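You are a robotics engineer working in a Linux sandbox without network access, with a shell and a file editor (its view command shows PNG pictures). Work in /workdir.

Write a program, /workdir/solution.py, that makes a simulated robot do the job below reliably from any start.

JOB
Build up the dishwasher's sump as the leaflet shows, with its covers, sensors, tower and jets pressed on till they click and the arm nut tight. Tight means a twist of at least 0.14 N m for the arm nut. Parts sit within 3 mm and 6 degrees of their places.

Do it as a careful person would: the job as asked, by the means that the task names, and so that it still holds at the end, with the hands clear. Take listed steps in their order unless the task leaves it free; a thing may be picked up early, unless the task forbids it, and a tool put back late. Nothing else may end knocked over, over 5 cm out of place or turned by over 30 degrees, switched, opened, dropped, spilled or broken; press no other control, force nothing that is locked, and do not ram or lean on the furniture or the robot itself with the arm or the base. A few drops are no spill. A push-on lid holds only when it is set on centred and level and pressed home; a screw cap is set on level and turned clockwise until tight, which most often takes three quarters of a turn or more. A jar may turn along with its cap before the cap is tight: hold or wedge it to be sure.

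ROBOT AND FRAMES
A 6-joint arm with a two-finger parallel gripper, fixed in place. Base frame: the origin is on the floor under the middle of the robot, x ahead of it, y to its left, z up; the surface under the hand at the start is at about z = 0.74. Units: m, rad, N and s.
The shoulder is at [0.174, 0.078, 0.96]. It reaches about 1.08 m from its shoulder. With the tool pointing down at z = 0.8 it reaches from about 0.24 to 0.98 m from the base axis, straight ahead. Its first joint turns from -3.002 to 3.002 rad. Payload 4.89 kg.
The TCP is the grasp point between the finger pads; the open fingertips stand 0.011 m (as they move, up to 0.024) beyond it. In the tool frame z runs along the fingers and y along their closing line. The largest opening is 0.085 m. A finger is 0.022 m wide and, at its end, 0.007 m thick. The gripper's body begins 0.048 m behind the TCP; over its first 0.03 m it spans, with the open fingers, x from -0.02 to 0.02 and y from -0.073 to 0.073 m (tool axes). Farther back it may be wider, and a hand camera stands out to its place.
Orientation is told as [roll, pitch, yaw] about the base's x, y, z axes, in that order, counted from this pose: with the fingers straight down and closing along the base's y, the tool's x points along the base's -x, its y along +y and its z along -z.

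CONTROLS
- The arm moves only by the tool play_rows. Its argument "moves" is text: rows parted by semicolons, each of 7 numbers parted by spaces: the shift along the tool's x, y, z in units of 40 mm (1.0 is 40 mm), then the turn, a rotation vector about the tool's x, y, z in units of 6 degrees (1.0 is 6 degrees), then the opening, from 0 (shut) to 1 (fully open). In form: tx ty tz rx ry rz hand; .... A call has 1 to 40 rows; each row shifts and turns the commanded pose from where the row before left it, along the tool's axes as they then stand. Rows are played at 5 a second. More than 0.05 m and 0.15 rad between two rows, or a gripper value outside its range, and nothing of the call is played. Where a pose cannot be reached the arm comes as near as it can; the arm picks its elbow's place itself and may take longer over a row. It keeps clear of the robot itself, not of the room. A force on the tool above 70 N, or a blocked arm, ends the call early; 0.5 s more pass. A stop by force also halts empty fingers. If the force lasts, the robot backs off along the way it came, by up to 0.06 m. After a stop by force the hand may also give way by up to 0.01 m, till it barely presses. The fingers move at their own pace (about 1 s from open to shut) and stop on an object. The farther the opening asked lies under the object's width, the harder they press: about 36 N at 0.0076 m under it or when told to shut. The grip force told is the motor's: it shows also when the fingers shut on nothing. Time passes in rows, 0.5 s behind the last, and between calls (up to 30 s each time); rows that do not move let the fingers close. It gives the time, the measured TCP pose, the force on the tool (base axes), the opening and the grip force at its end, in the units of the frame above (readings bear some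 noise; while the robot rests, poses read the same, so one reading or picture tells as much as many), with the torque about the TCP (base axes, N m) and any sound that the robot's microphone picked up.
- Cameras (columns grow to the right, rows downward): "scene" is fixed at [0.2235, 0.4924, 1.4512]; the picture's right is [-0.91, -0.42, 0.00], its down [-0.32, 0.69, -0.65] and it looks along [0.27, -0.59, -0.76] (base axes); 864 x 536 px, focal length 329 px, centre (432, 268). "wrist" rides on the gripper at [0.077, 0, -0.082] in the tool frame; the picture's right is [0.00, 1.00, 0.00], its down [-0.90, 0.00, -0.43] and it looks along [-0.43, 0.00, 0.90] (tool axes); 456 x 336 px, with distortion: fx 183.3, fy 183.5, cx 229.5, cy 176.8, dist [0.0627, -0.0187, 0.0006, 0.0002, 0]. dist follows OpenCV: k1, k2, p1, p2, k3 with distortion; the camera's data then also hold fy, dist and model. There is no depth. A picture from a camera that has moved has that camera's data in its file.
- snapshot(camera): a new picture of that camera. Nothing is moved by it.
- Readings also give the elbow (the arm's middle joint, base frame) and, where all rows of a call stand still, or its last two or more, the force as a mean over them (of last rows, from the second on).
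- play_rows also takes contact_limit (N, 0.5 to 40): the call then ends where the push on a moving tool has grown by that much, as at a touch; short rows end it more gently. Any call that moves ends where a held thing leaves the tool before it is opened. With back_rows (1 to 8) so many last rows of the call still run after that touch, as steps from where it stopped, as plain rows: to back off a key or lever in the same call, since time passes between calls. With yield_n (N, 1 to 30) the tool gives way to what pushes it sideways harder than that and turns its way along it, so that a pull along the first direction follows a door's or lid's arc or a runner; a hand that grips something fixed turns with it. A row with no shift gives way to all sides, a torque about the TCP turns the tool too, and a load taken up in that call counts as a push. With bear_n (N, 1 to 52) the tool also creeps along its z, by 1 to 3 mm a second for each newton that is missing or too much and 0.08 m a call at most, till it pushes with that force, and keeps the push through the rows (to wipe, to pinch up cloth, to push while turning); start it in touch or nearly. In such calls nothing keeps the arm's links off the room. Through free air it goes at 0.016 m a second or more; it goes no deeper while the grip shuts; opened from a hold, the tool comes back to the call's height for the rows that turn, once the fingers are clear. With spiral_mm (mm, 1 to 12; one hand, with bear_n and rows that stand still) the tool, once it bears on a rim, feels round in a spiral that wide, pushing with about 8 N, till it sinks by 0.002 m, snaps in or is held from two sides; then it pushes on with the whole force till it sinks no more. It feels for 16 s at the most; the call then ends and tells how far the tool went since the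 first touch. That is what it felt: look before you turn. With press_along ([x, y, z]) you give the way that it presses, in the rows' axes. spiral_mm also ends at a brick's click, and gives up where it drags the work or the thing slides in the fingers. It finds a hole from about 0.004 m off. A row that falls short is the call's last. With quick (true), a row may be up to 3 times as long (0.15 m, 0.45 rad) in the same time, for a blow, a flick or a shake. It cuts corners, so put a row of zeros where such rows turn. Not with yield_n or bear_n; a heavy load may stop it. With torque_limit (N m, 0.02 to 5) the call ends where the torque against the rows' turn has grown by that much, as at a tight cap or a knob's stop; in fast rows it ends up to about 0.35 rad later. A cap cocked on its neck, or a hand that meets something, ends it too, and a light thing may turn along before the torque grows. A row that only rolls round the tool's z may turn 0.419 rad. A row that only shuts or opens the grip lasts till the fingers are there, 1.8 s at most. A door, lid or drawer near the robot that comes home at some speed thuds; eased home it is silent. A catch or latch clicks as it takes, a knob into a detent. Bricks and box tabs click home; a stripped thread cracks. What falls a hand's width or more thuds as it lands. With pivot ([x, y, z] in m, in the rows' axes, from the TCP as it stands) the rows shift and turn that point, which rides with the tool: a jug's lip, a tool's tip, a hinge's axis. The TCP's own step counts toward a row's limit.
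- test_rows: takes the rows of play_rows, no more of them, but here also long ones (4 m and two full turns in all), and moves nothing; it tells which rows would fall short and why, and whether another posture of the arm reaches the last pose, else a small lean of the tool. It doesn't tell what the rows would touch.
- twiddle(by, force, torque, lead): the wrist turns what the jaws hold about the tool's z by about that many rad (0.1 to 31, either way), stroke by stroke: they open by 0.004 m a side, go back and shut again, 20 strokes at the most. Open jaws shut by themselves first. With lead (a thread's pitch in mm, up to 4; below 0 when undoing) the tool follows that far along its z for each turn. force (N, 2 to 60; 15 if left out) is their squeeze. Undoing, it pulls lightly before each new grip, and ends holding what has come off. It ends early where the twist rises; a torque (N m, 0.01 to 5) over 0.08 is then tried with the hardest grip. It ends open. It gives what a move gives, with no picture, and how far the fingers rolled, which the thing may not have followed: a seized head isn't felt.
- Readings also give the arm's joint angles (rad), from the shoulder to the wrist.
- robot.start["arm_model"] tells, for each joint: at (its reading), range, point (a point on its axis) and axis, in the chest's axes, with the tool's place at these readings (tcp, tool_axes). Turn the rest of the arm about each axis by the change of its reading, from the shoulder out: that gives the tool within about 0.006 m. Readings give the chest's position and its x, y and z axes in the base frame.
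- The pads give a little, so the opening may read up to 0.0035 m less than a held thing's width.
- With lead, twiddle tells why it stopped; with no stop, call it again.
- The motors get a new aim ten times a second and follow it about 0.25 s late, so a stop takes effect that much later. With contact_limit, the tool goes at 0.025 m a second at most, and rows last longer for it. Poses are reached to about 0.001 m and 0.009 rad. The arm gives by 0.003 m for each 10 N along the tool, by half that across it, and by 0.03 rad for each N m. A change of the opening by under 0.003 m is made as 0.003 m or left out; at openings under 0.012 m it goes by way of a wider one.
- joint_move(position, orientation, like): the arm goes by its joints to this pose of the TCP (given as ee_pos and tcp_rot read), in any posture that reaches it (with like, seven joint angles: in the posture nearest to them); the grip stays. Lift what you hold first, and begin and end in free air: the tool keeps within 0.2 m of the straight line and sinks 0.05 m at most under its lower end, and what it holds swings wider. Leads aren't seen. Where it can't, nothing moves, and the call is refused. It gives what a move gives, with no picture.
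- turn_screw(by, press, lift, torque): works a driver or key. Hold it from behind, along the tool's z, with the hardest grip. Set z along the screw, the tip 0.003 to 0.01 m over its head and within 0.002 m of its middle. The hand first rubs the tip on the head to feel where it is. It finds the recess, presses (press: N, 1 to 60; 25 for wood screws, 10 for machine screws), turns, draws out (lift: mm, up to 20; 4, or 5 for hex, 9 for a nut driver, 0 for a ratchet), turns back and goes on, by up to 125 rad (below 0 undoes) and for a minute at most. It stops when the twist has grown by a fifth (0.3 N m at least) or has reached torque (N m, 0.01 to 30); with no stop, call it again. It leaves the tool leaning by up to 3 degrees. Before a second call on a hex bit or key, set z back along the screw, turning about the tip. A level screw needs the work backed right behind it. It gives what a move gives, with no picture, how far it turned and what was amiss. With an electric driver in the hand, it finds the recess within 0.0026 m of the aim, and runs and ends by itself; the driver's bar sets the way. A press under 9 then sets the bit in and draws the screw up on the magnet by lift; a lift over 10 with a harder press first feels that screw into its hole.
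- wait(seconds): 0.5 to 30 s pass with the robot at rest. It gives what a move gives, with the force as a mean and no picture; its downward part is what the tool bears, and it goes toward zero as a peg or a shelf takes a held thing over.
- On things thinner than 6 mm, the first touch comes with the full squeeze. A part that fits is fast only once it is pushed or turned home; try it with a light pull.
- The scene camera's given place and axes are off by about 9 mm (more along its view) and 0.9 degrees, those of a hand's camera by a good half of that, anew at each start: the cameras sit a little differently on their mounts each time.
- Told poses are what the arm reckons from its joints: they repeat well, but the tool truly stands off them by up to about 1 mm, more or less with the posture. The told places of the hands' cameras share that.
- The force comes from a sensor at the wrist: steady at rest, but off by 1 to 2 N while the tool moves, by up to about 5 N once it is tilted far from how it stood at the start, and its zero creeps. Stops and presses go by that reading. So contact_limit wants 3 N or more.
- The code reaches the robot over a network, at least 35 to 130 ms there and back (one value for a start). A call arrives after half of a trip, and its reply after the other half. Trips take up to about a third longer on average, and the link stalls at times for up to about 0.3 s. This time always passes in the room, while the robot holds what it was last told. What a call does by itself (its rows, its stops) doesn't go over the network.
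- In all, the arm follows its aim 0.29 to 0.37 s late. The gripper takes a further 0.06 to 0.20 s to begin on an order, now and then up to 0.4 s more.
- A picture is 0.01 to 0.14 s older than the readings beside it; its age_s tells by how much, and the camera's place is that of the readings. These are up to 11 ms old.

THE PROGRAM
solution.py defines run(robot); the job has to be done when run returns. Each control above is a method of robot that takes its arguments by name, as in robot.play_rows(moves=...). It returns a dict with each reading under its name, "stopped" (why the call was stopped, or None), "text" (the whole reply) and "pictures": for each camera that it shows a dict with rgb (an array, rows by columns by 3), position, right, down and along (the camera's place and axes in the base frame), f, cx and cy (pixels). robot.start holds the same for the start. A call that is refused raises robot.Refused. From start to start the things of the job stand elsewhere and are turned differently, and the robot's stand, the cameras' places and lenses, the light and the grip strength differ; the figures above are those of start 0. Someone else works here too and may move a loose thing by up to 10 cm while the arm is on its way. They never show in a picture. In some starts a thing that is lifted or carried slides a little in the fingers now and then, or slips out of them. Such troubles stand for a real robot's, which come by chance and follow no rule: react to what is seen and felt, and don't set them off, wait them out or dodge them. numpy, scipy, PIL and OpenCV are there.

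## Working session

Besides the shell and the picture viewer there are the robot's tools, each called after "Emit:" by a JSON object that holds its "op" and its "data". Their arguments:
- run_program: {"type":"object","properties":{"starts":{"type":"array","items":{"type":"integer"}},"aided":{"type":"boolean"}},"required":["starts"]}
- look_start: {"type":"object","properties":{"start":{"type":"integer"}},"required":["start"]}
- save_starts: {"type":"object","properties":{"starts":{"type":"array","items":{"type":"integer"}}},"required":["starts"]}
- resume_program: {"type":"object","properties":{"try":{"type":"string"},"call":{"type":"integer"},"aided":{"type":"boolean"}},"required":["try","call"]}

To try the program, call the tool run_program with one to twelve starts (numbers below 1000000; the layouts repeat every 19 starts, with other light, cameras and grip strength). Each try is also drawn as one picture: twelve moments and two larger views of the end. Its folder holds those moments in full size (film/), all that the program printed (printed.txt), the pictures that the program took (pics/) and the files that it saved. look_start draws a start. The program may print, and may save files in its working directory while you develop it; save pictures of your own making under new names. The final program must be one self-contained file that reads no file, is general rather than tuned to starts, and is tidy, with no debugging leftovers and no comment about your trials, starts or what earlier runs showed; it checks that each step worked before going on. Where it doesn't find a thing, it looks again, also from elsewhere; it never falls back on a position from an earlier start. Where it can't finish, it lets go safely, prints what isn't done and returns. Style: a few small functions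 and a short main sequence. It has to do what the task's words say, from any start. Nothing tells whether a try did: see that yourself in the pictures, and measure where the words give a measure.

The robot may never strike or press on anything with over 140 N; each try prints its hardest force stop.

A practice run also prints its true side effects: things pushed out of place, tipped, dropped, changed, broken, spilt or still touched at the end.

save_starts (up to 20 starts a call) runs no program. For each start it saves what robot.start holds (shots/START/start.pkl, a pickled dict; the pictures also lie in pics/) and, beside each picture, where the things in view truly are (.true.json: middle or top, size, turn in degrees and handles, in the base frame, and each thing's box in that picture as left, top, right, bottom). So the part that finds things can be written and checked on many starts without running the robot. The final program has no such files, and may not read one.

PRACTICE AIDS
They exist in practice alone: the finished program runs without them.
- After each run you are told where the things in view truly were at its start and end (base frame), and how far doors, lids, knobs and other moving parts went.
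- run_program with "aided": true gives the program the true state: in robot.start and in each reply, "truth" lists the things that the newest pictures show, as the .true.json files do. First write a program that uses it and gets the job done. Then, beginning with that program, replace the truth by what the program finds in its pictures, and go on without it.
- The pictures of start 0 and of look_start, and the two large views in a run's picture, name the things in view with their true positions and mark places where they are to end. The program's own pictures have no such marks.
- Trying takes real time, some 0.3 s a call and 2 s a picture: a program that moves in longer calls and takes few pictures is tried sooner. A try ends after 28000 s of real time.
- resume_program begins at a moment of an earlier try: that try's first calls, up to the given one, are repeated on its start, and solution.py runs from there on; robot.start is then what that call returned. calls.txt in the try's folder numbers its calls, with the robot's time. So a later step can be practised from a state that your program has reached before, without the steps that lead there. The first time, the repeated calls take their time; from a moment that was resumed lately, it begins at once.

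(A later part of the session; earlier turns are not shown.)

View /workdir/tmp/all.jpg

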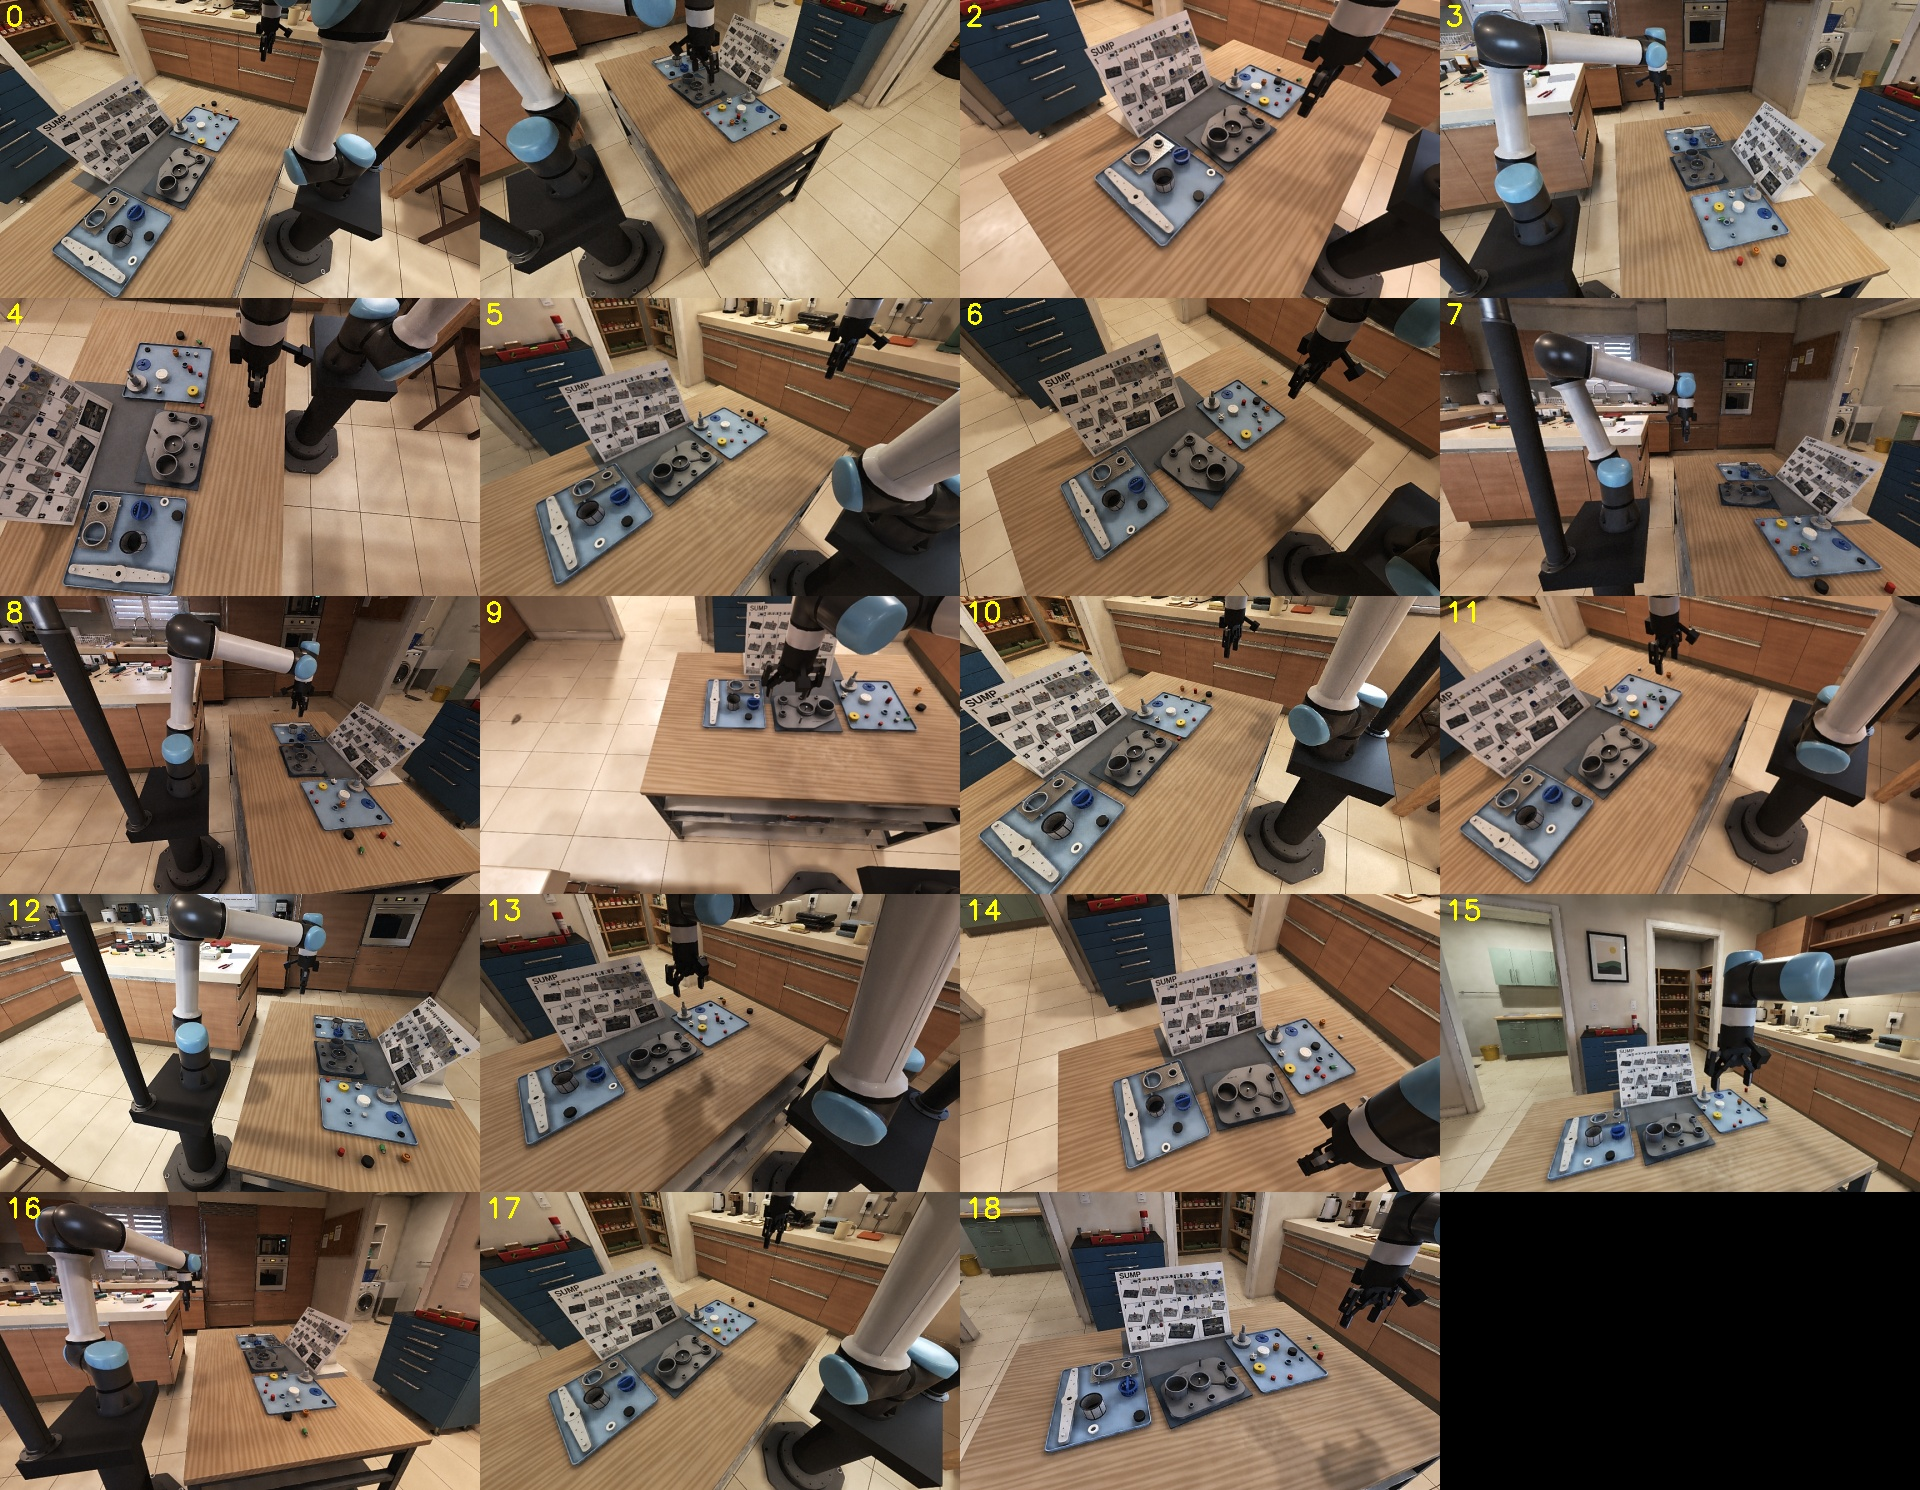

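```bash
cd /workdir; cat > tmp/a.py <<'E'
import json,numpy as np,pickle,cv2
names=set()
T={}
for s in range(19):
    t={}
    for c in('scene','wrist'):
        for th in json.load(open(f'shots/{s}/pics/000_{c}.true.json'))['things']:
            t[th['name']]=th
    T[s]=t; names|=set(t)
for n in sorted(names):
    if n<'drain r': continue
    l=[s for s in range(19) if n in T[s]]
    print(n,T[l[0]][n]['size'],len(l), set((T[s][n]['tilt'],)+tuple(T[s][n]['foot_top_z']) for s in l))
    out=[]
    for s in l:
        th=T[s][n]; o=np.array(T[s]['diverter disc']['centre'])-[0.818,-0.145,0]
        r=np.round((np.array(th['centre'])-o)*1000)[:2].astype(int)
        out.append(f"{s}:{r[0]},{r[1]},{th['yaw']:.0f}")
    print('   ',' '.join(out))
E
python3 tmp/a.py
```

```text
drain rotor [0.027, 0.027, 0.028] 19 {(0, 0.744, 0.771)}
    0:730,-28,-90 1:716,-15,19 2:730,-28,-90 3:730,-28,-90 4:730,-28,-90 5:730,-28,-90 6:730,-28,-90 7:730,-28,-90 8:722,-13,-31 9:742,-6,114 10:730,-28,-90 11:729,-13,-109 12:715,-20,97 13:730,-28,-90 14:730,-28,-90 15:726,-4,10 16:718,-19,-17 17:740,-38,-61 18:712,-41,155
fine filter [0.058, 0.058, 0.049] 19 {(0, 0.744, 0.793)}
    0:671,481,-109 1:685,485,-90 2:681,488,-89 3:685,485,-90 4:685,485,-90 5:685,485,-90 6:685,485,-90 7:716,491,-91 8:685,485,-90 9:675,484,-90 10:672,486,-123 11:685,485,-90 12:685,485,-90 13:709,484,-106 14:703,486,128 15:685,485,-90 16:662,479,84 17:701,491,11 18:651,497,-90
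flat screen [0.15, 0.086, 0.013] 19 {(0, 0.752, 0.765)}
    0:805,440,-90 1:805,440,-90 2:802,445,-89 3:805,440,-90 4:805,440,-90 5:805,440,-90 6:805,440,-90 7:805,440,-90 8:805,440,-90 9:795,440,-90 10:805,440,-90 11:805,440,-90 12:805,440,-90 13:805,440,-90 14:805,440,-90 15:805,440,-90 16:805,440,-90 17:805,440,-90 18:805,440,-90
float stop [0.017, 0.017, 0.014] 19 {(0, 0.744, 0.758), (0, 0.74, 0.754)}
    0:668,-299,151 1:754,-305,-148 2:732,-312,168 3:676,-152,-32 4:620,-208,-177 5:709,-233,-56 6:620,-146,81 7:668,-202,109 8:810,-327,-21 9:611,-186,84 10:735,-239,-109 11:836,-307,138 12:711,-162,107 13:732,-183,159 14:714,-319,106 15:653,-277,131 16:708,-197,1 17:703,-193,38 18:761,-336,25
flood float [0.04, 0.04, 0.02] 19 {(0, 0.744, 0.764)}
    0:664,-13,49 1:655,-35,-90 2:655,-35,-90 3:654,-80,58 4:603,-35,102 5:655,-35,-90 6:604,-48,175 7:655,-35,-90 8:655,-35,-90 9:619,-14,-174 10:624,-59,114 11:670,-27,33 12:655,-35,-90 13:672,-49,92 14:661,-15,42 15:655,-35,-90 16:663,-14,81 17:655,-35,-90 18:655,-35,-90
heat probe [0.014, 0.014, 0.028] 19 {(90, 0.744, 0.758), (90, 0.742, 0.76), (90, 0.74, 0.754)}
    0:720,-190,80 1:693,-172,-91 2:618,-296,-110 3:640,-135,169 4:621,-281,-46 5:639,-330,-42 6:765,-341,-146 7:676,-150,28 8:656,-338,-137 9:620,-232,29 10:630,-275,41 11:680,-159,60 12:743,-288,-93 13:846,-311,44 14:606,-178,-45 15:645,-313,178 16:663,-351,-96 17:621,-93,-27 18:703,-319,-67
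short spray arm [0.28, 0.044, 0.022] 19 {(0, 0.744, 0.766)}
    0:710,568,0 1:710,568,0 2:705,572,1 3:710,568,0 4:710,568,0 5:710,568,0 6:710,568,0 7:710,568,0 8:710,568,0 9:700,568,0 10:710,568,0 11:710,568,0 12:710,568,0 13:710,568,0 14:710,568,0 15:710,568,0 16:710,568,0 17:710,568,0 18:710,568,0
soil sensor [0.023, 0.023, 0.027] 19 {(0, 0.744, 0.771), (0, 0.74, 0.767)}
    0:708,-231,-3 1:626,-154,-134 2:722,-146,89 3:699,-292,-18 4:698,-202,-53 5:608,-262,-22 6:639,-209,54 7:615,-169,54 8:690,-148,72 9:790,-346,-114 10:780,-318,57 11:674,-322,13 12:799,-309,-77 13:790,-288,-111 14:804,-295,-103 15:712,-202,115 16:704,-273,-160 17:782,-307,-42 18:736,-155,100
spray tower [0.073, 0.073, 0.088] 1 {(0, 0.744, 0.832)}
    7:815,-48,-90
valve cap [0.032, 0.032, 0.02] 19 {(0, 0.744, 0.764), (0, 0.74, 0.76)}
    0:767,-320,-39 1:810,-305,49 2:683,-204,-106 3:763,-337,-33 4:701,-303,-30 5:717,-302,85 6:703,-214,-40 7:619,-284,29 8:645,-277,78 9:688,-317,-132 10:628,-340,-137 11:611,-159,39 12:685,-342,-96 13:637,-331,148 14:711,-180,135 15:697,-341,-146 16:630,-272,27 17:673,-345,35 18:698,-203,-120
```

```bash
cd /workdir; cat > tmp/c.py <<'E'
import numpy as np,pickle,cv2
def ray(p,u,v):
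    return p['position'], p['along']+p['right']*(u-p['cx'])/p['f']+p['down']*(v-p['cy'])/p['f']
d=pickle.load(open('shots/0/start.pkl','rb')); p=d['pictures']['scene']
for uv in [(195,330),(307,230)]:
    o,r=ray(p,*uv); print(o+r*(0.745-o[2])/r[2])
o,r=ray(p,65,228)
for z in (0.9,0.95,1.0,1.05): print(o+r*(z-o[2])/r[2])
o,r=ray(p,243,133)
for z in (0.9,0.95,1.0,1.05): print(o+r*(z-o[2])/r[2])
d=pickle.load(open('shots/2/start.pkl','rb')); p=d['pictures']['scene']
cv2.imwrite('tmp/l.png',cv2.resize(p['rgb'][0:460,200:660,::-1],None,fx=3,fy=3,interpolation=cv2.INTER_CUBIC))
E
python3 tmp/c.py
```

```text
[0.9152189  0.36358691 0.745     ]
[ 0.8941786  -0.03537955  0.745     ]
[1.29207742 0.32144202 0.9       ]
[1.19514551 0.33694982 0.95      ]
[1.09821359 0.35245762 1.        ]
[1.00128168 0.36796542 1.05      ]
[ 1.25014056 -0.21606672  0.9       ]
[ 1.15701279 -0.15180087  0.95      ]
[ 1.06388502 -0.08753502  1.        ]
[ 0.97075725 -0.02326917  1.05      ]
```

View /workdir/tmp/l.png

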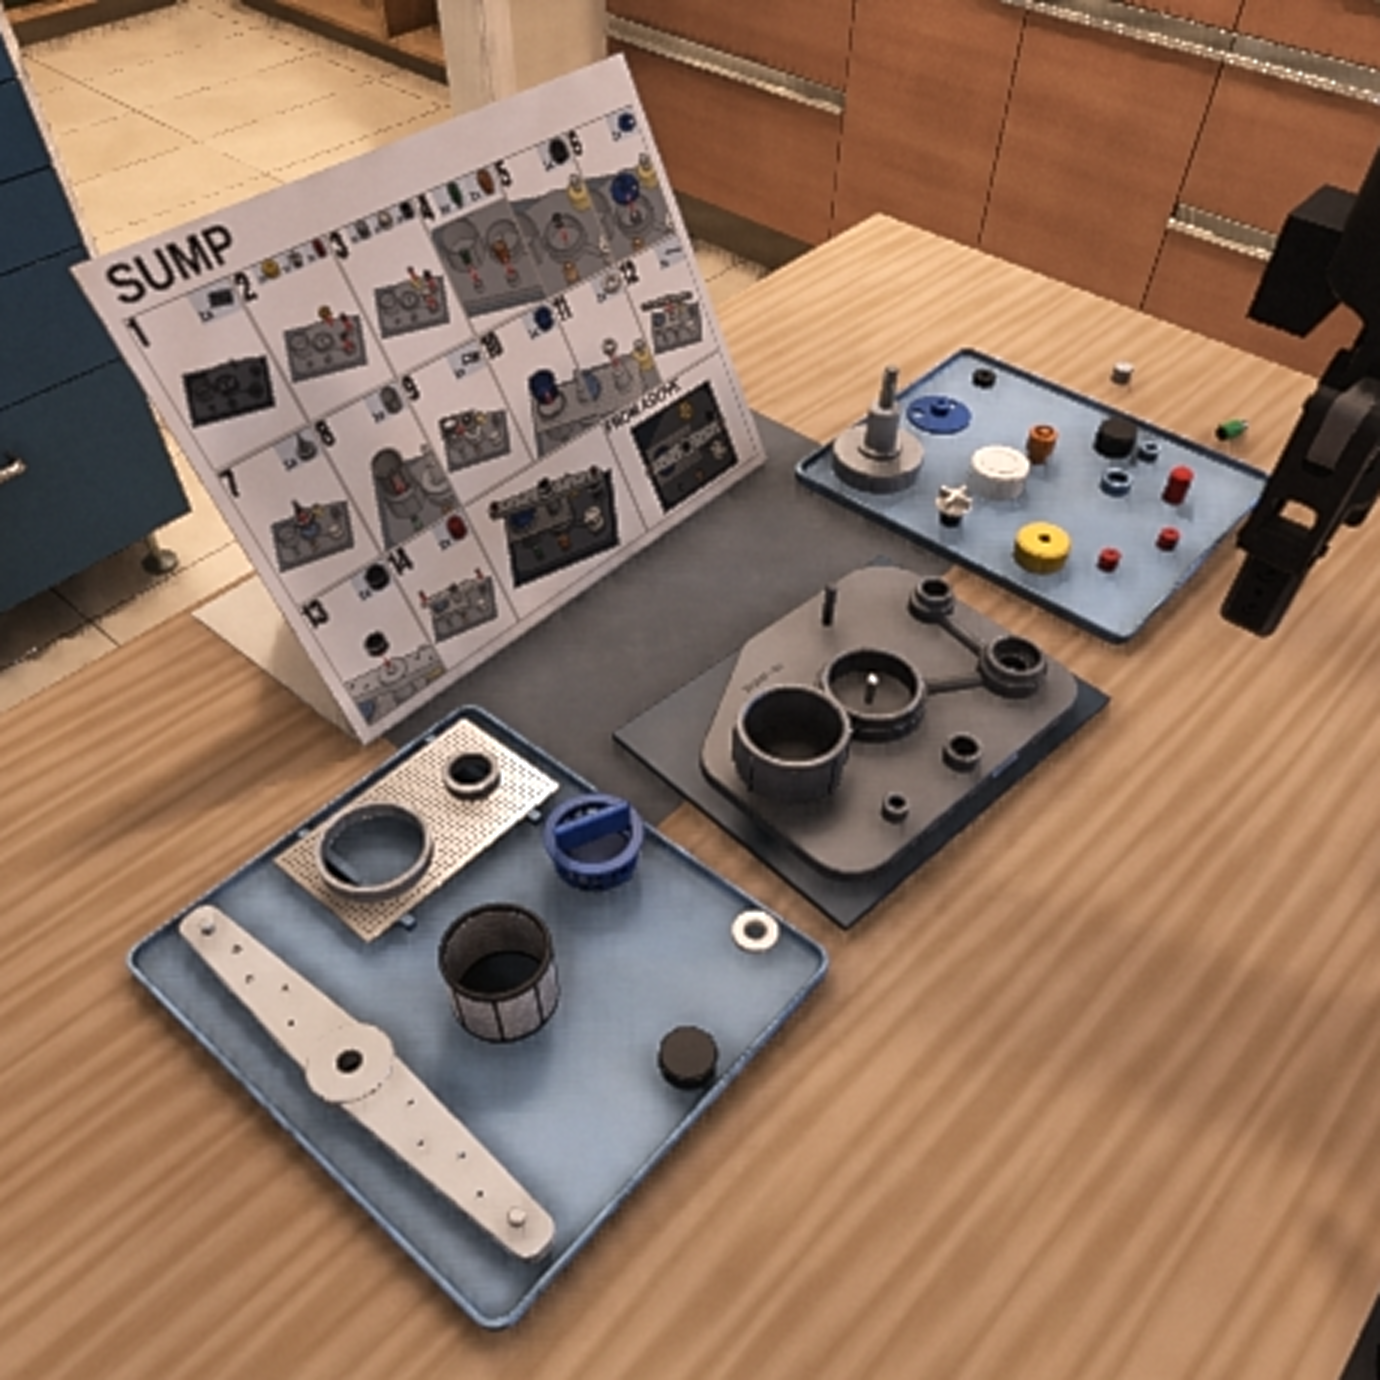

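```bash
cd /workdir; cat > base.py <<'E'
import numpy as np, cv2, pickle, time
from scipy.spatial.transform import Rotation as Rot
DOWN = np.diag([-1.0, 1.0, -1.0])
def rot(rpy): return Rot.from_euler('xyz', rpy).as_matrix() @ DOWN
class Arm:
    def __init__(s, robot):
        s.robot = robot; s.take(robot.start); s.hand = 1.0; s.shots=[]
    def take(s, r):
        s.r = r
        if 'ee_pos' in r:
            s.p = np.array(r['ee_pos']); s.R = rot(r['tcp_rot'])
        return r
    def rows(s, way, step=0.045, turn=0.14):
        p, R, out = s.p, s.R, []
        for q, Q, h in way:
            w = Rot.from_matrix(R.T @ Q).as_rotvec()
            n = int(max(1, np.ceil(np.linalg.norm(q - p) / step), np.ceil(np.linalg.norm(w) / turn)))
            d = (np.array(q) - p) / n
            for i in range(n):
                out.append(list(R.T @ d / 0.04) + list(np.degrees(w / n) / 6) + [h])
                R = R @ Rot.from_rotvec(w / n).as_matrix()
            p = np.array(q)
        return out
    def play(s, rows, **kw):
        for i in range(0, len(rows), 40):
            r = s.take(s.robot.play_rows(moves=';'.join(' '.join('%.5f' % v for v in row) for row in rows[i:i + 40]), **kw))
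        return r
    def go(s, p, R=None, hand=None, step=0.045, **kw):
        if hand is not None: s.hand = hand
        return s.play(s.rows([(np.array(p,float), s.R if R is None else R, s.hand)], step), **kw)
    def snap(s, name='', cam='wrist'):
        r = s.robot.snapshot(camera=cam)
        pic = dict(r['pictures'][cam]); pic['name']=name; pic['p']=s.p; pic['R']=s.R; pic['truth']=r.get('truth'); pic['cam']=cam
        s.shots.append(pic); return pic
    def save(s): pickle.dump(s.shots, open('shots.pkl','wb'))
CAM = np.array([0.077, 0, -0.082])
E
cat base.py > solution.py; cat >> solution.py <<'E'
def run(robot):
    a = Arm(robot)
    r=a.go([0.6,0.0,1.05], rot([0,0,0])); print(r['text']); print(r.keys(), r['pictures'].keys())
    r=robot.snapshot(camera='wrist'); print(r['text'], r.keys())
    for x,y in [(0.66,-0.28),(0.66,-0.12),(0.62,0.18),(0.66,0.48)]:
        a.go([x,y,0.90], rot([0,0,0])); print(a.p, a.r['clock']); a.snap('top')
    a.go([0.66,0.3,1.0])
    n=np.array([np.cos(np.radians(19)),0,-np.sin(np.radians(19))]); up=np.array([-n[2],0,n[0]])
    R=rot([0,np.radians(-50),0])
    for v,ys in [(0.25,[0.33,0.25,0.17,0.09,0.01]),(0.16,[0.01,0.09,0.17,0.25,0.33]),(0.075,[0.33,0.25,0.17,0.09,0.01])]:
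        for y in ys:
            c=np.array([0.905,y,0.745])+up*v-n*0.155
            r=a.go(c-R@CAM,R); print(np.round(c-R@CAM,4),a.p,r['stopped'],r['force'],r['clock']); a.snap('leaf')
    a.go([0.66,0.1,1.0])
    a.save()
E
```

```text
(no output)
```

Emit:
{"op": "run_program", "data": {"starts": [0], "aided": true}}

```text
start 0: the program ran to its end; ended at 39 s after 42 calls; force stops 0; side effects: none; picture: runs/003_start0/film.png
truly, at the start (base frame, m): dishwasher sump middle [0.648, 0.182, 0.767], turned -87.0 degrees; check valve middle [0.612, -0.233, 0.757], turned 26.0 degrees; drain rotor middle [0.73, -0.028, 0.758], turned -90.0 degrees; flood float middle [0.664, -0.013, 0.754], turned 49.0 degrees; diverter gear middle [0.824, -0.283, 0.744], turned 13.0 degrees; diverter disc middle [0.818, -0.145, 0.751], turned -90.0 degrees; fine filter middle [0.671, 0.481, 0.768], turned -109.0 degrees; flat screen middle [0.805, 0.44, 0.758], turned -90.0 degrees; coarse filter middle [0.685, 0.398, 0.766], turned -90.0 degrees; arm bearing middle [0.59, 0.519, 0.747], turned 93.0 degrees; short spray arm middle [0.71, 0.568, 0.755], turned 0.0 degrees; valve cap middle [0.767, -0.32, 0.75], turned -39.0 degrees; drain cover middle [0.727, -0.111, 0.754], turned 169.0 degrees; float stop middle [0.668, -0.299, 0.747], turned 151.0 degrees; soil sensor middle [0.708, -0.231, 0.757], turned -3.0 degrees; heat probe middle [0.72, -0.19, 0.751], turned 80.0 degrees
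truly, at the end (base frame, m): dishwasher sump middle [0.648, 0.182, 0.767], turned -87.0 degrees; drain rotor middle [0.73, -0.028, 0.758], turned -90.0 degrees; flood float middle [0.664, -0.013, 0.754], turned 49.0 degrees; diverter gear middle [0.824, -0.283, 0.744], turned 13.0 degrees; diverter disc middle [0.818, -0.145, 0.751], turned -90.0 degrees; fine filter middle [0.671, 0.481, 0.768], turned -109.0 degrees; flat screen middle [0.805, 0.44, 0.758], turned -90.0 degrees; coarse filter middle [0.685, 0.398, 0.766], turned -90.0 degrees; arm bearing middle [0.59, 0.519, 0.747], turned 93.0 degrees; short spray arm middle [0.71, 0.568, 0.755], turned 0.0 degrees; drain cover middle [0.727, -0.111, 0.754], turned 169.0 degrees; heat probe middle [0.72, -0.19, 0.751], turned 80.0 degrees; spray tower middle [0.815, -0.048, 0.788], turned -90.0 degrees; arm nut middle [0.592, 0.44, 0.751], turned -90.0 degrees; end jet middle [0.606, -0.074, 0.75], turned -115.0 degrees; blue valve tray middle [0.71, -0.12, 0.747], turned -90.0 degrees
clock: 3.4
ee_pos: [0.6002, -0.0009, 1.0499]
tcp_rot: [0.0, 0.0, 0.003]
force: [-0.6, -0.3, 0.2]
wrist_torque: [0.03, -0.08, 0.0]
finger_gap: 0.0851
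gripper_force: 0.1
joint angles: [-0.251, 0.099, 0.0, 1.705, 1.805, 1.571, -0.255]
elbow: [0.1031, -0.0041, 1.3831]
joints allow a turn about the tool's z of: [3.316, -2.793]
chest position: [-0.0, 0.0003, 0.9599]
chest axes: [[1.0, 0.0, 0.0], [0.0, 1.0, 0.0], [0.0, 0.0, 1.0]]
dict_keys(['stopped', 'text', 'clock', 'ee_pos', 'tcp_rot', 'force', 'wrist_torque', 'finger_gap', 'gripper_force', 'joint angles', 'elbow', "joints allow a turn about the tool's z of", 'chest position', 'chest axes', 'truth', 'pictures']) dict_keys([])
taken dict_keys(['stopped', 'text', 'taken', 'truth', 'pictures'])
[ 0.6585 -0.2795  0.9004] 6.5
[ 0.6603 -0.1189  0.9   ] 8.1
[0.6204 0.1792 0.9005] 10.4
[0.6608 0.4801 0.9007] 12.7
[0.9521 0.33   1.0381] [0.9524 0.3295 1.0382] None [2.1, -2.1, 2.2] 16.6
[0.9521 0.25   1.0381] [0.9526 0.2502 1.0382] None [2.6, -2.5, 1.7] 17.7
[0.9521 0.17   1.0381] [0.9516 0.1691 1.0384] None [2.4, -2.6, 2.3] 18.9
[0.9521 0.09   1.0381] [0.9527 0.0922 1.0377] None [2.3, -2.0, 2.0] 20.8
[0.9521 0.01   1.0381] [0.9527 0.0079 1.037 ] None [2.2, -2.4, 2.1] 22.9
[0.9228 0.01   0.953 ] [0.9214 0.0109 0.9541] None [2.7, -2.4, 1.9] 24.8
[0.9228 0.09   0.953 ] [0.923  0.0899 0.9525] None [1.9, -2.6, 2.2] 26.0
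[0.9228 0.17   0.953 ] [0.9221 0.1702 0.954 ] None [2.7, -2.3, 2.4] 27.2
[0.9228 0.25   0.953 ] [0.9228 0.2498 0.9531] None [2.4, -2.5, 2.4] 28.5
[0.9228 0.33   0.953 ] [0.9233 0.3297 0.9527] None [2.8, -2.0, 3.1] 29.6
[0.8952 0.33   0.8727] [0.8948 0.3299 0.8723] None [2.8, -2.3, 2.5] 30.8
[0.8952 0.25   0.8727] [0.8949 0.2504 0.8733] None [2.6, -2.1, 2.5] 31.9
[0.8952 0.17   0.8727] [0.8952 0.1709 0.8725] None [3.2, -2.5, 2.3] 33.9
[0.8952 0.09   0.8727] [0.8953 0.0896 0.8727] None [2.3, -2.2, 2.1] 35.0
[0.8952 0.01   0.8727] [0.8942 0.0102 0.8727] None [2.3, -2.3, 2.3] 36.3
```

```bash
cd /workdir; ls runs/003_start0 runs/003_start0/pics | head -30; cat > lib.py <<'E'
import numpy as np, cv2, pickle
def proj(pic,P):
    d=np.asarray(P,float)-pic['position']
    x=d@pic['right']; y=d@pic['down']; z=d@pic['along']
    z=np.maximum(z,1e-6); x=x/z; y=y/z
    if 'dist' in pic:
        k1,k2,p1,p2,k3=pic['dist']; r2=np.minimum(x*x+y*y,3); k=1+k1*r2+k2*r2*r2
        x,y=x*k+2*p1*x*y+p2*(r2+2*x*x), y*k+p1*(r2+2*y*y)+2*p2*x*y
    return np.stack([pic['f']*x+pic['cx'],pic.get('fy',pic['f'])*y+pic['cy']],-1)
def ortho(pic,o,ex,ey,w,h,res,interp=cv2.INTER_CUBIC):
    u,v=np.meshgrid(np.arange(int(w/res))*res-w/2,np.arange(int(h/res))*res-h/2)
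    P=np.asarray(o)+u[...,None]*np.asarray(ex)+v[...,None]*np.asarray(ey)
    m=proj(pic,P).astype(np.float32)
    return cv2.remap(np.ascontiguousarray(pic['rgb'][:,:,::-1]),m[...,0],m[...,1],interp)
def big(pic,k=2): return cv2.resize(pic['rgb'][:,:,::-1],None,fx=k,fy=k,interpolation=cv2.INTER_CUBIC)
def grid(ims,n):
    ims=list(ims)
    while len(ims)%n: ims.append(np.zeros_like(ims[0]))
    return np.vstack([np.hstack(ims[i:i+n]) for i in range(0,len(ims),n)])
E
python3 - <<'E'
from lib import *
S=pickle.load(open('runs/003_start0/shots.pkl','rb'))
cv2.imwrite('tmp/top.jpg',grid([big(p) for p in S[:4]],2),[1,92])
n=np.array([np.cos(np.radians(19)),0,-np.sin(np.radians(19))]); up=np.array([-n[2],0,n[0]])
L=S[4:]
ims=[]
for i in [0,2,4,9,7,5,10,12,14]:
    ims.append(cv2.rotate(big(L[i],1.4),cv2.ROTATE_180))
cv2.imwrite('tmp/leaf.jpg',grid(ims,3),[1,92])
E
```

```text
runs/003_start0:
calls.txt
film
film.png
pics
printed.txt
shots.pkl
solution.py

runs/003_start0/pics:
000_scene.json
000_scene.png
000_wrist.json
000_wrist.png
002_wrist.json
002_wrist.png
005_wrist.json
005_wrist.png
007_wrist.json
007_wrist.png
009_wrist.json
009_wrist.png
012_wrist.json
012_wrist.png
015_wrist.json
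015_wrist.png
018_wrist.json
018_wrist.png
020_wrist.json
020_wrist.png
```

View /workdir/tmp/top.jpg

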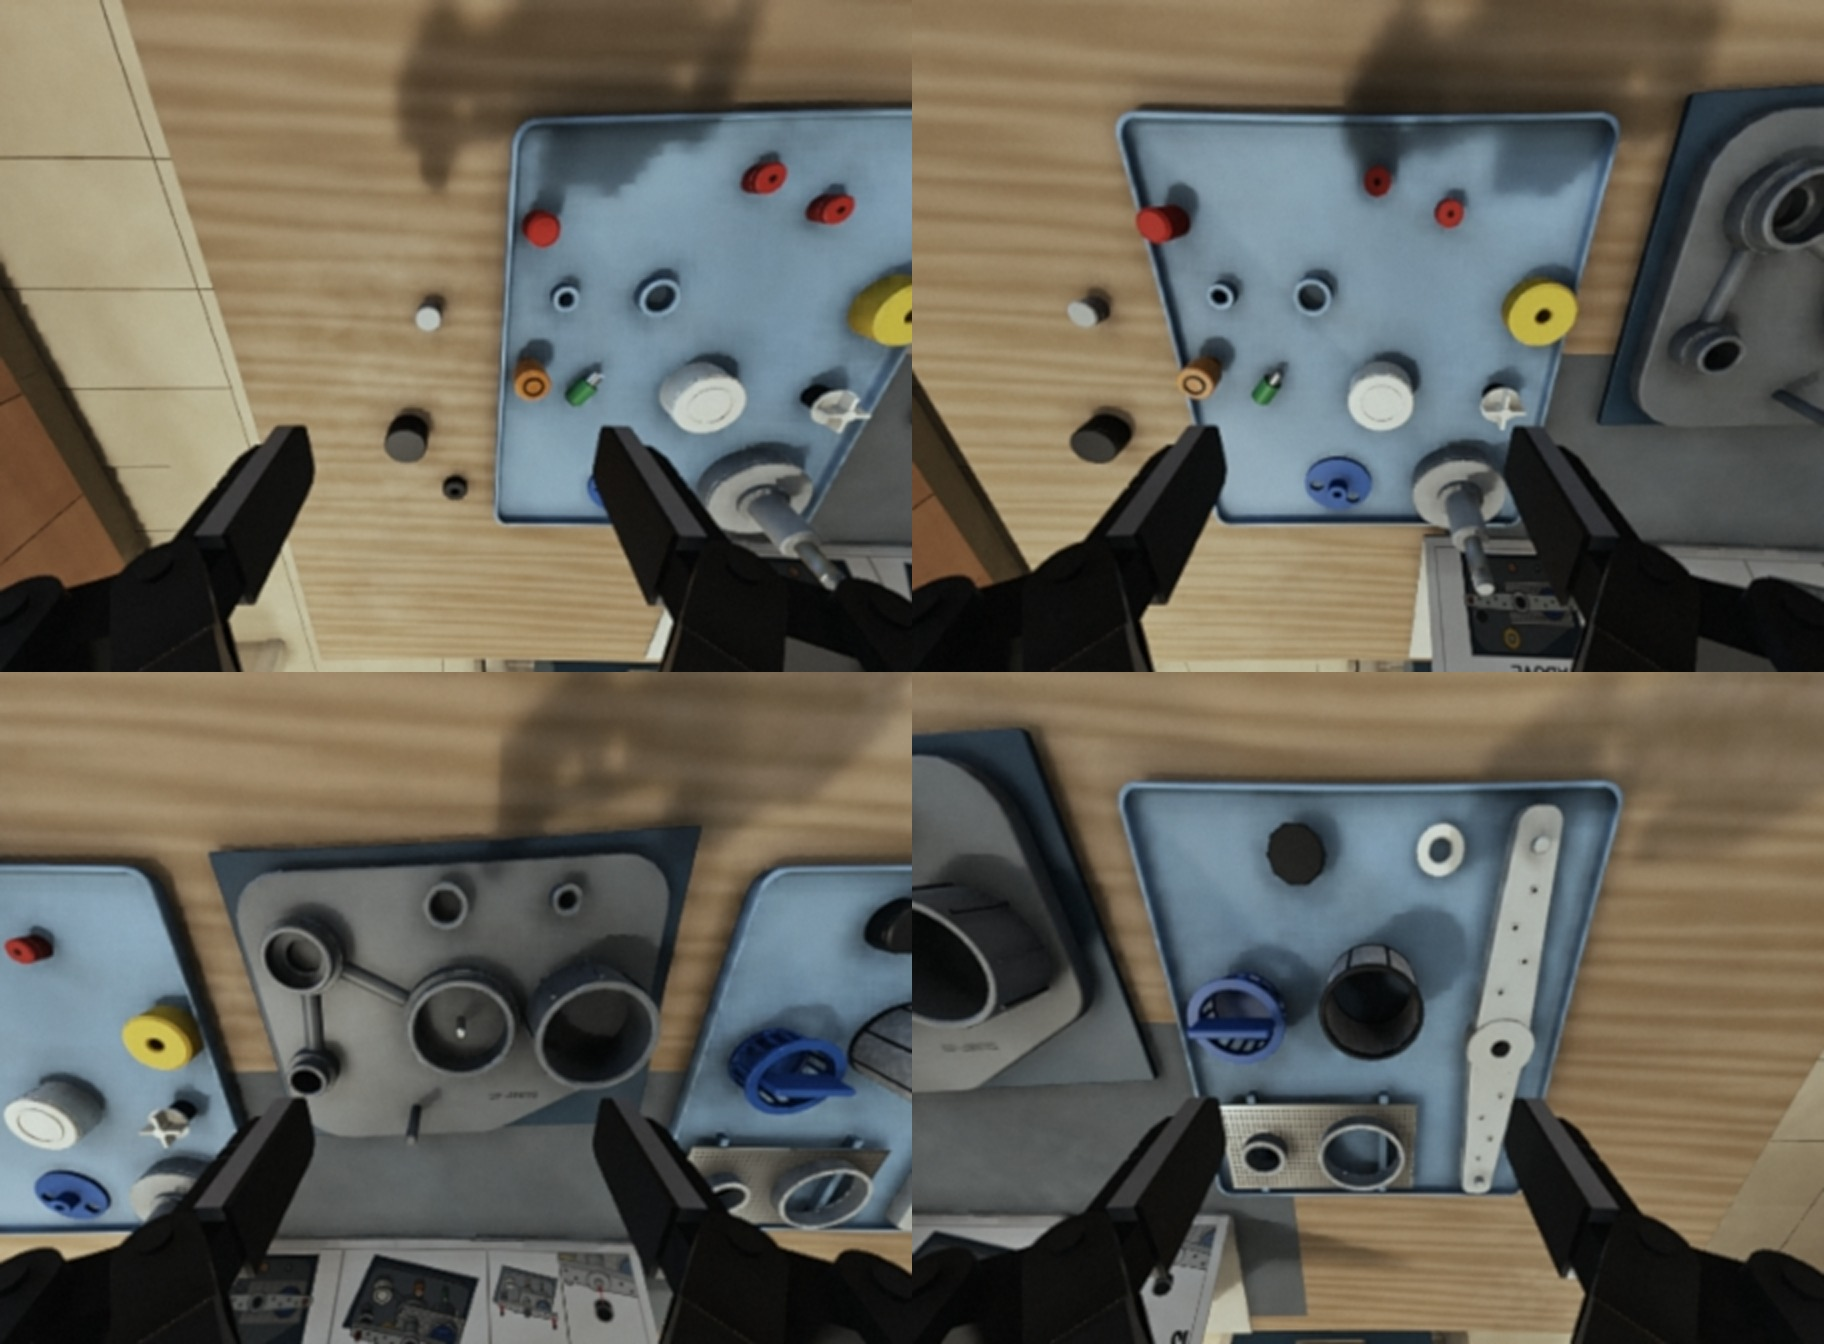

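View /workdir/tmp/leaf.jpg

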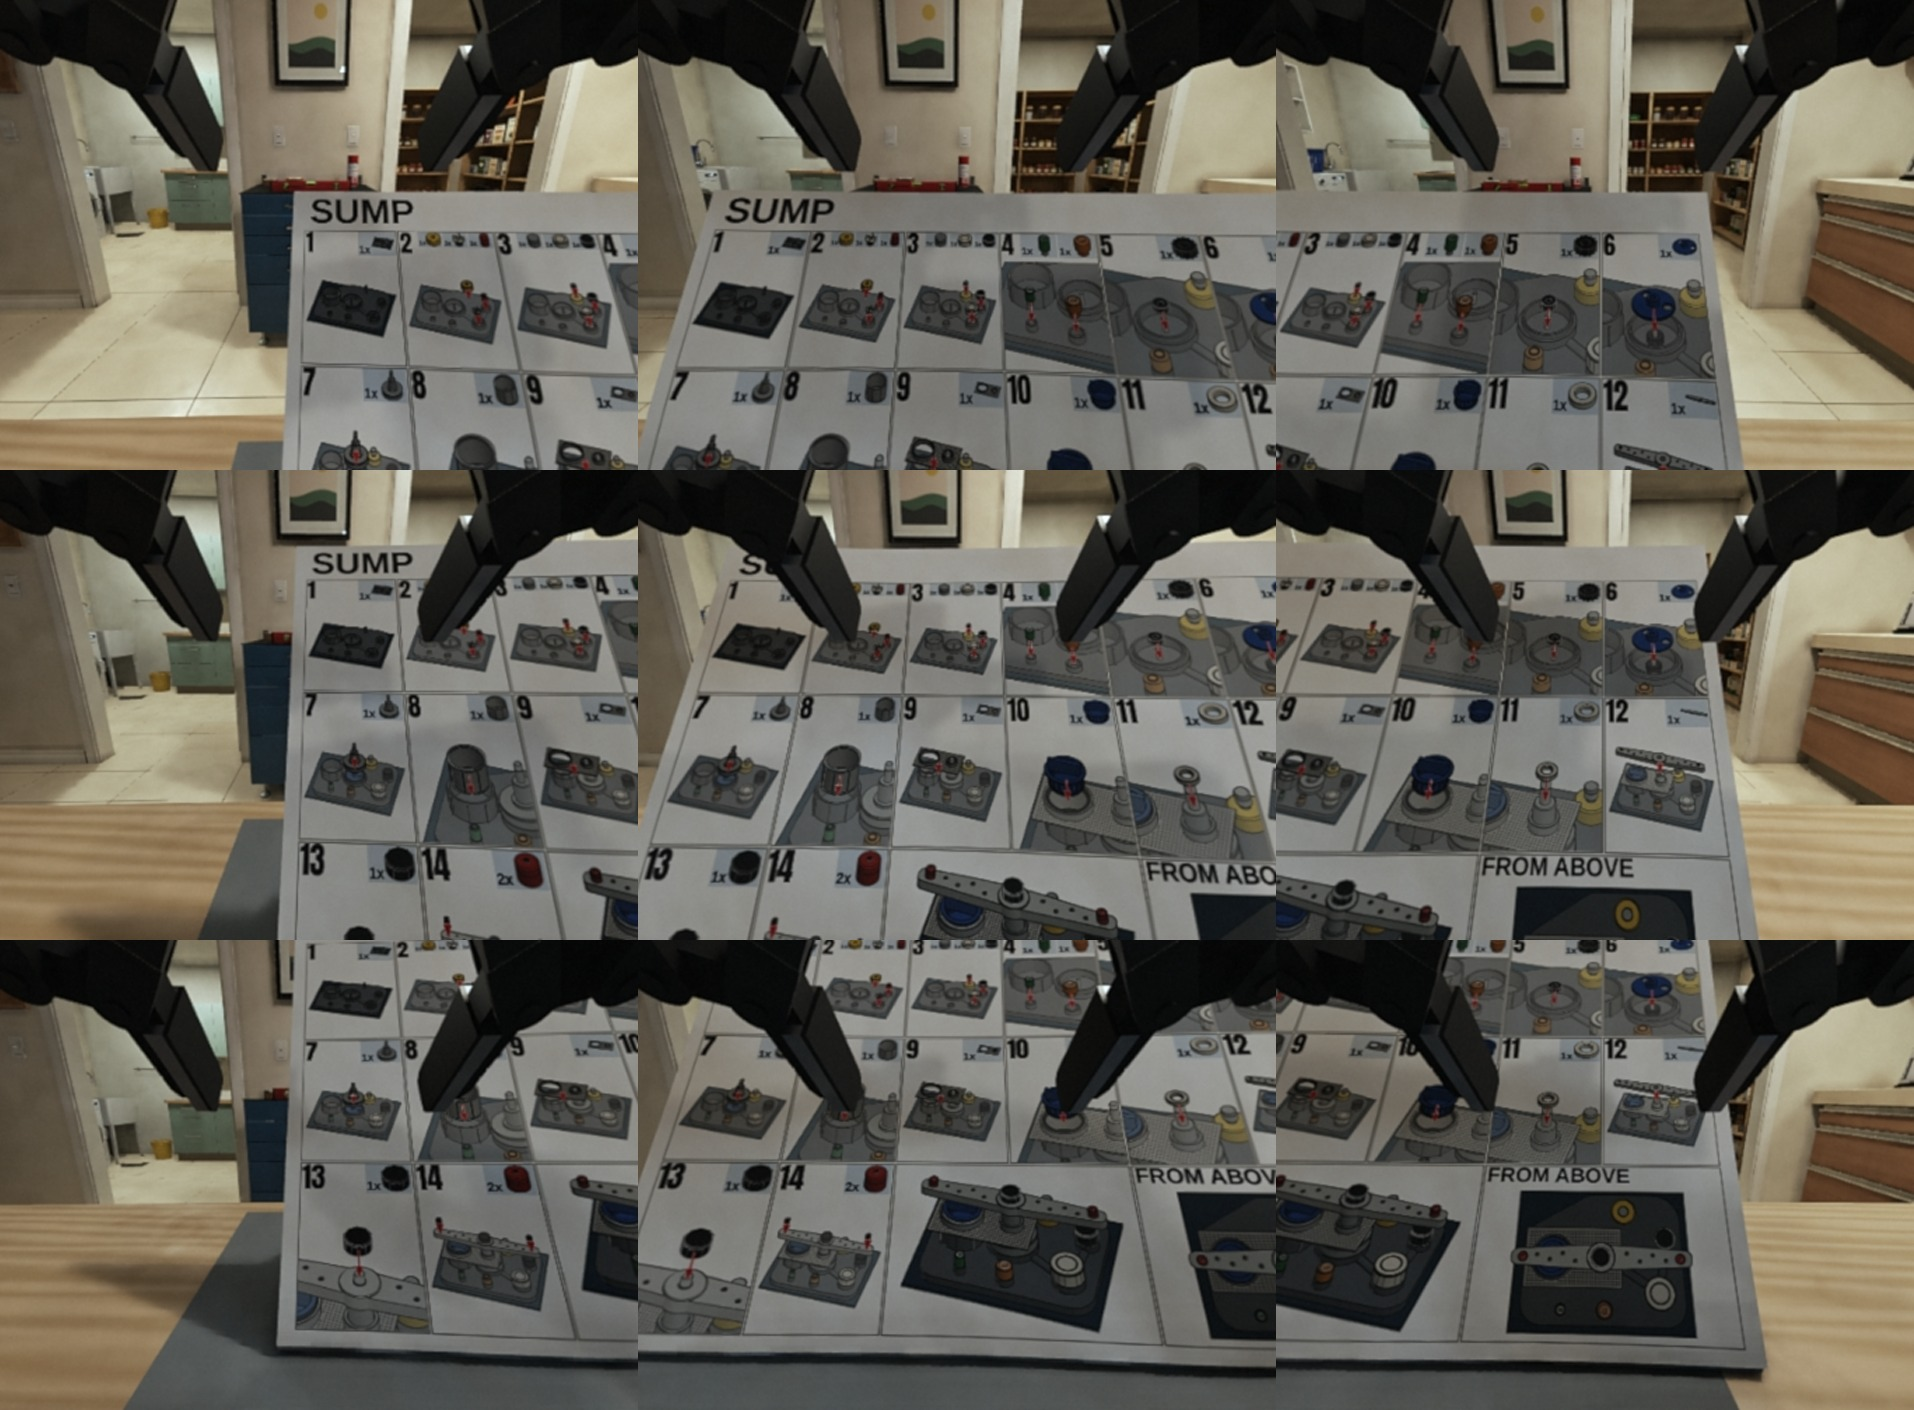

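```bash
cd /workdir; cat > tmp/d.py <<'E'
import sys; sys.path.insert(0,'.')
from lib import *
from scipy.optimize import minimize
S=pickle.load(open('runs/003_start0/shots.pkl','rb')); L=S[4:]
mask=(np.max([p['rgb'].max(2) for p in S],0)>45).astype(np.uint8); mask=cv2.erode(mask,np.ones((7,7)))
def views(x0,t,res):
    n=np.array([np.cos(t),0,-np.sin(t)]); up=np.array([-n[2],0,n[0]])
    o=np.array([x0,0.165,0.745])+up*0.155
    I=[];M=[]
    for p in L:
        I.append(ortho(p,o,[0,-1,0],-up,0.42,0.32,res).astype(np.float32))
        q=dict(p); q['rgb']=np.dstack([mask*255]*3)
        M.append(ortho(q,o,[0,-1,0],-up,0.42,0.32,res,cv2.INTER_LINEAR)[...,0]>250)
    return np.array(I),np.array(M),o,up
def cost(v):
    I,M,_,_=views(v[0],v[1],0.002); g=I.mean(-1); m=(g*M).sum(0)/np.maximum(M.sum(0),1)
    return (np.abs(g-m)*M)[:,15:-15,15:-15].sum()/M[:,15:-15,15:-15].sum()
r=minimize(cost,[0.9,0.35],method='Nelder-Mead',options=dict(initial_simplex=[[0.9,0.35],[0.91,0.35],[0.9,0.42]],xatol=2e-4)); print(r.x,r.fun)
res=0.00022
I,M,o,up=views(*r.x,res)
ref=None
u,v=np.meshgrid(np.arange(I.shape[2])*res-0.21,np.arange(I.shape[1])*res-0.16)
P=o+u[...,None]*np.array([0,-1,0])-v[...,None]*up
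num=0;den=0
for p,i,m in zip(L,I,M):
    uv=proj(p,P); J=np.abs(np.gradient(uv[...,0],axis=1)*np.gradient(uv[...,1],axis=0))
    w=(J/0.1)**8*m; num=num+i*w[...,None]; den=den+w
im=num/(den[...,None]+1e-20)
im=im+1.2*(im-cv2.GaussianBlur(im,(0,0),4))
cv2.imwrite('tmp/leaf.jpg',(np.clip(im/150,0,1)**0.75*255).astype(np.uint8),[1,92])
E
python3 tmp/d.py
```

```text
[0.88183618 0.53320398] 10.675629586509801
```

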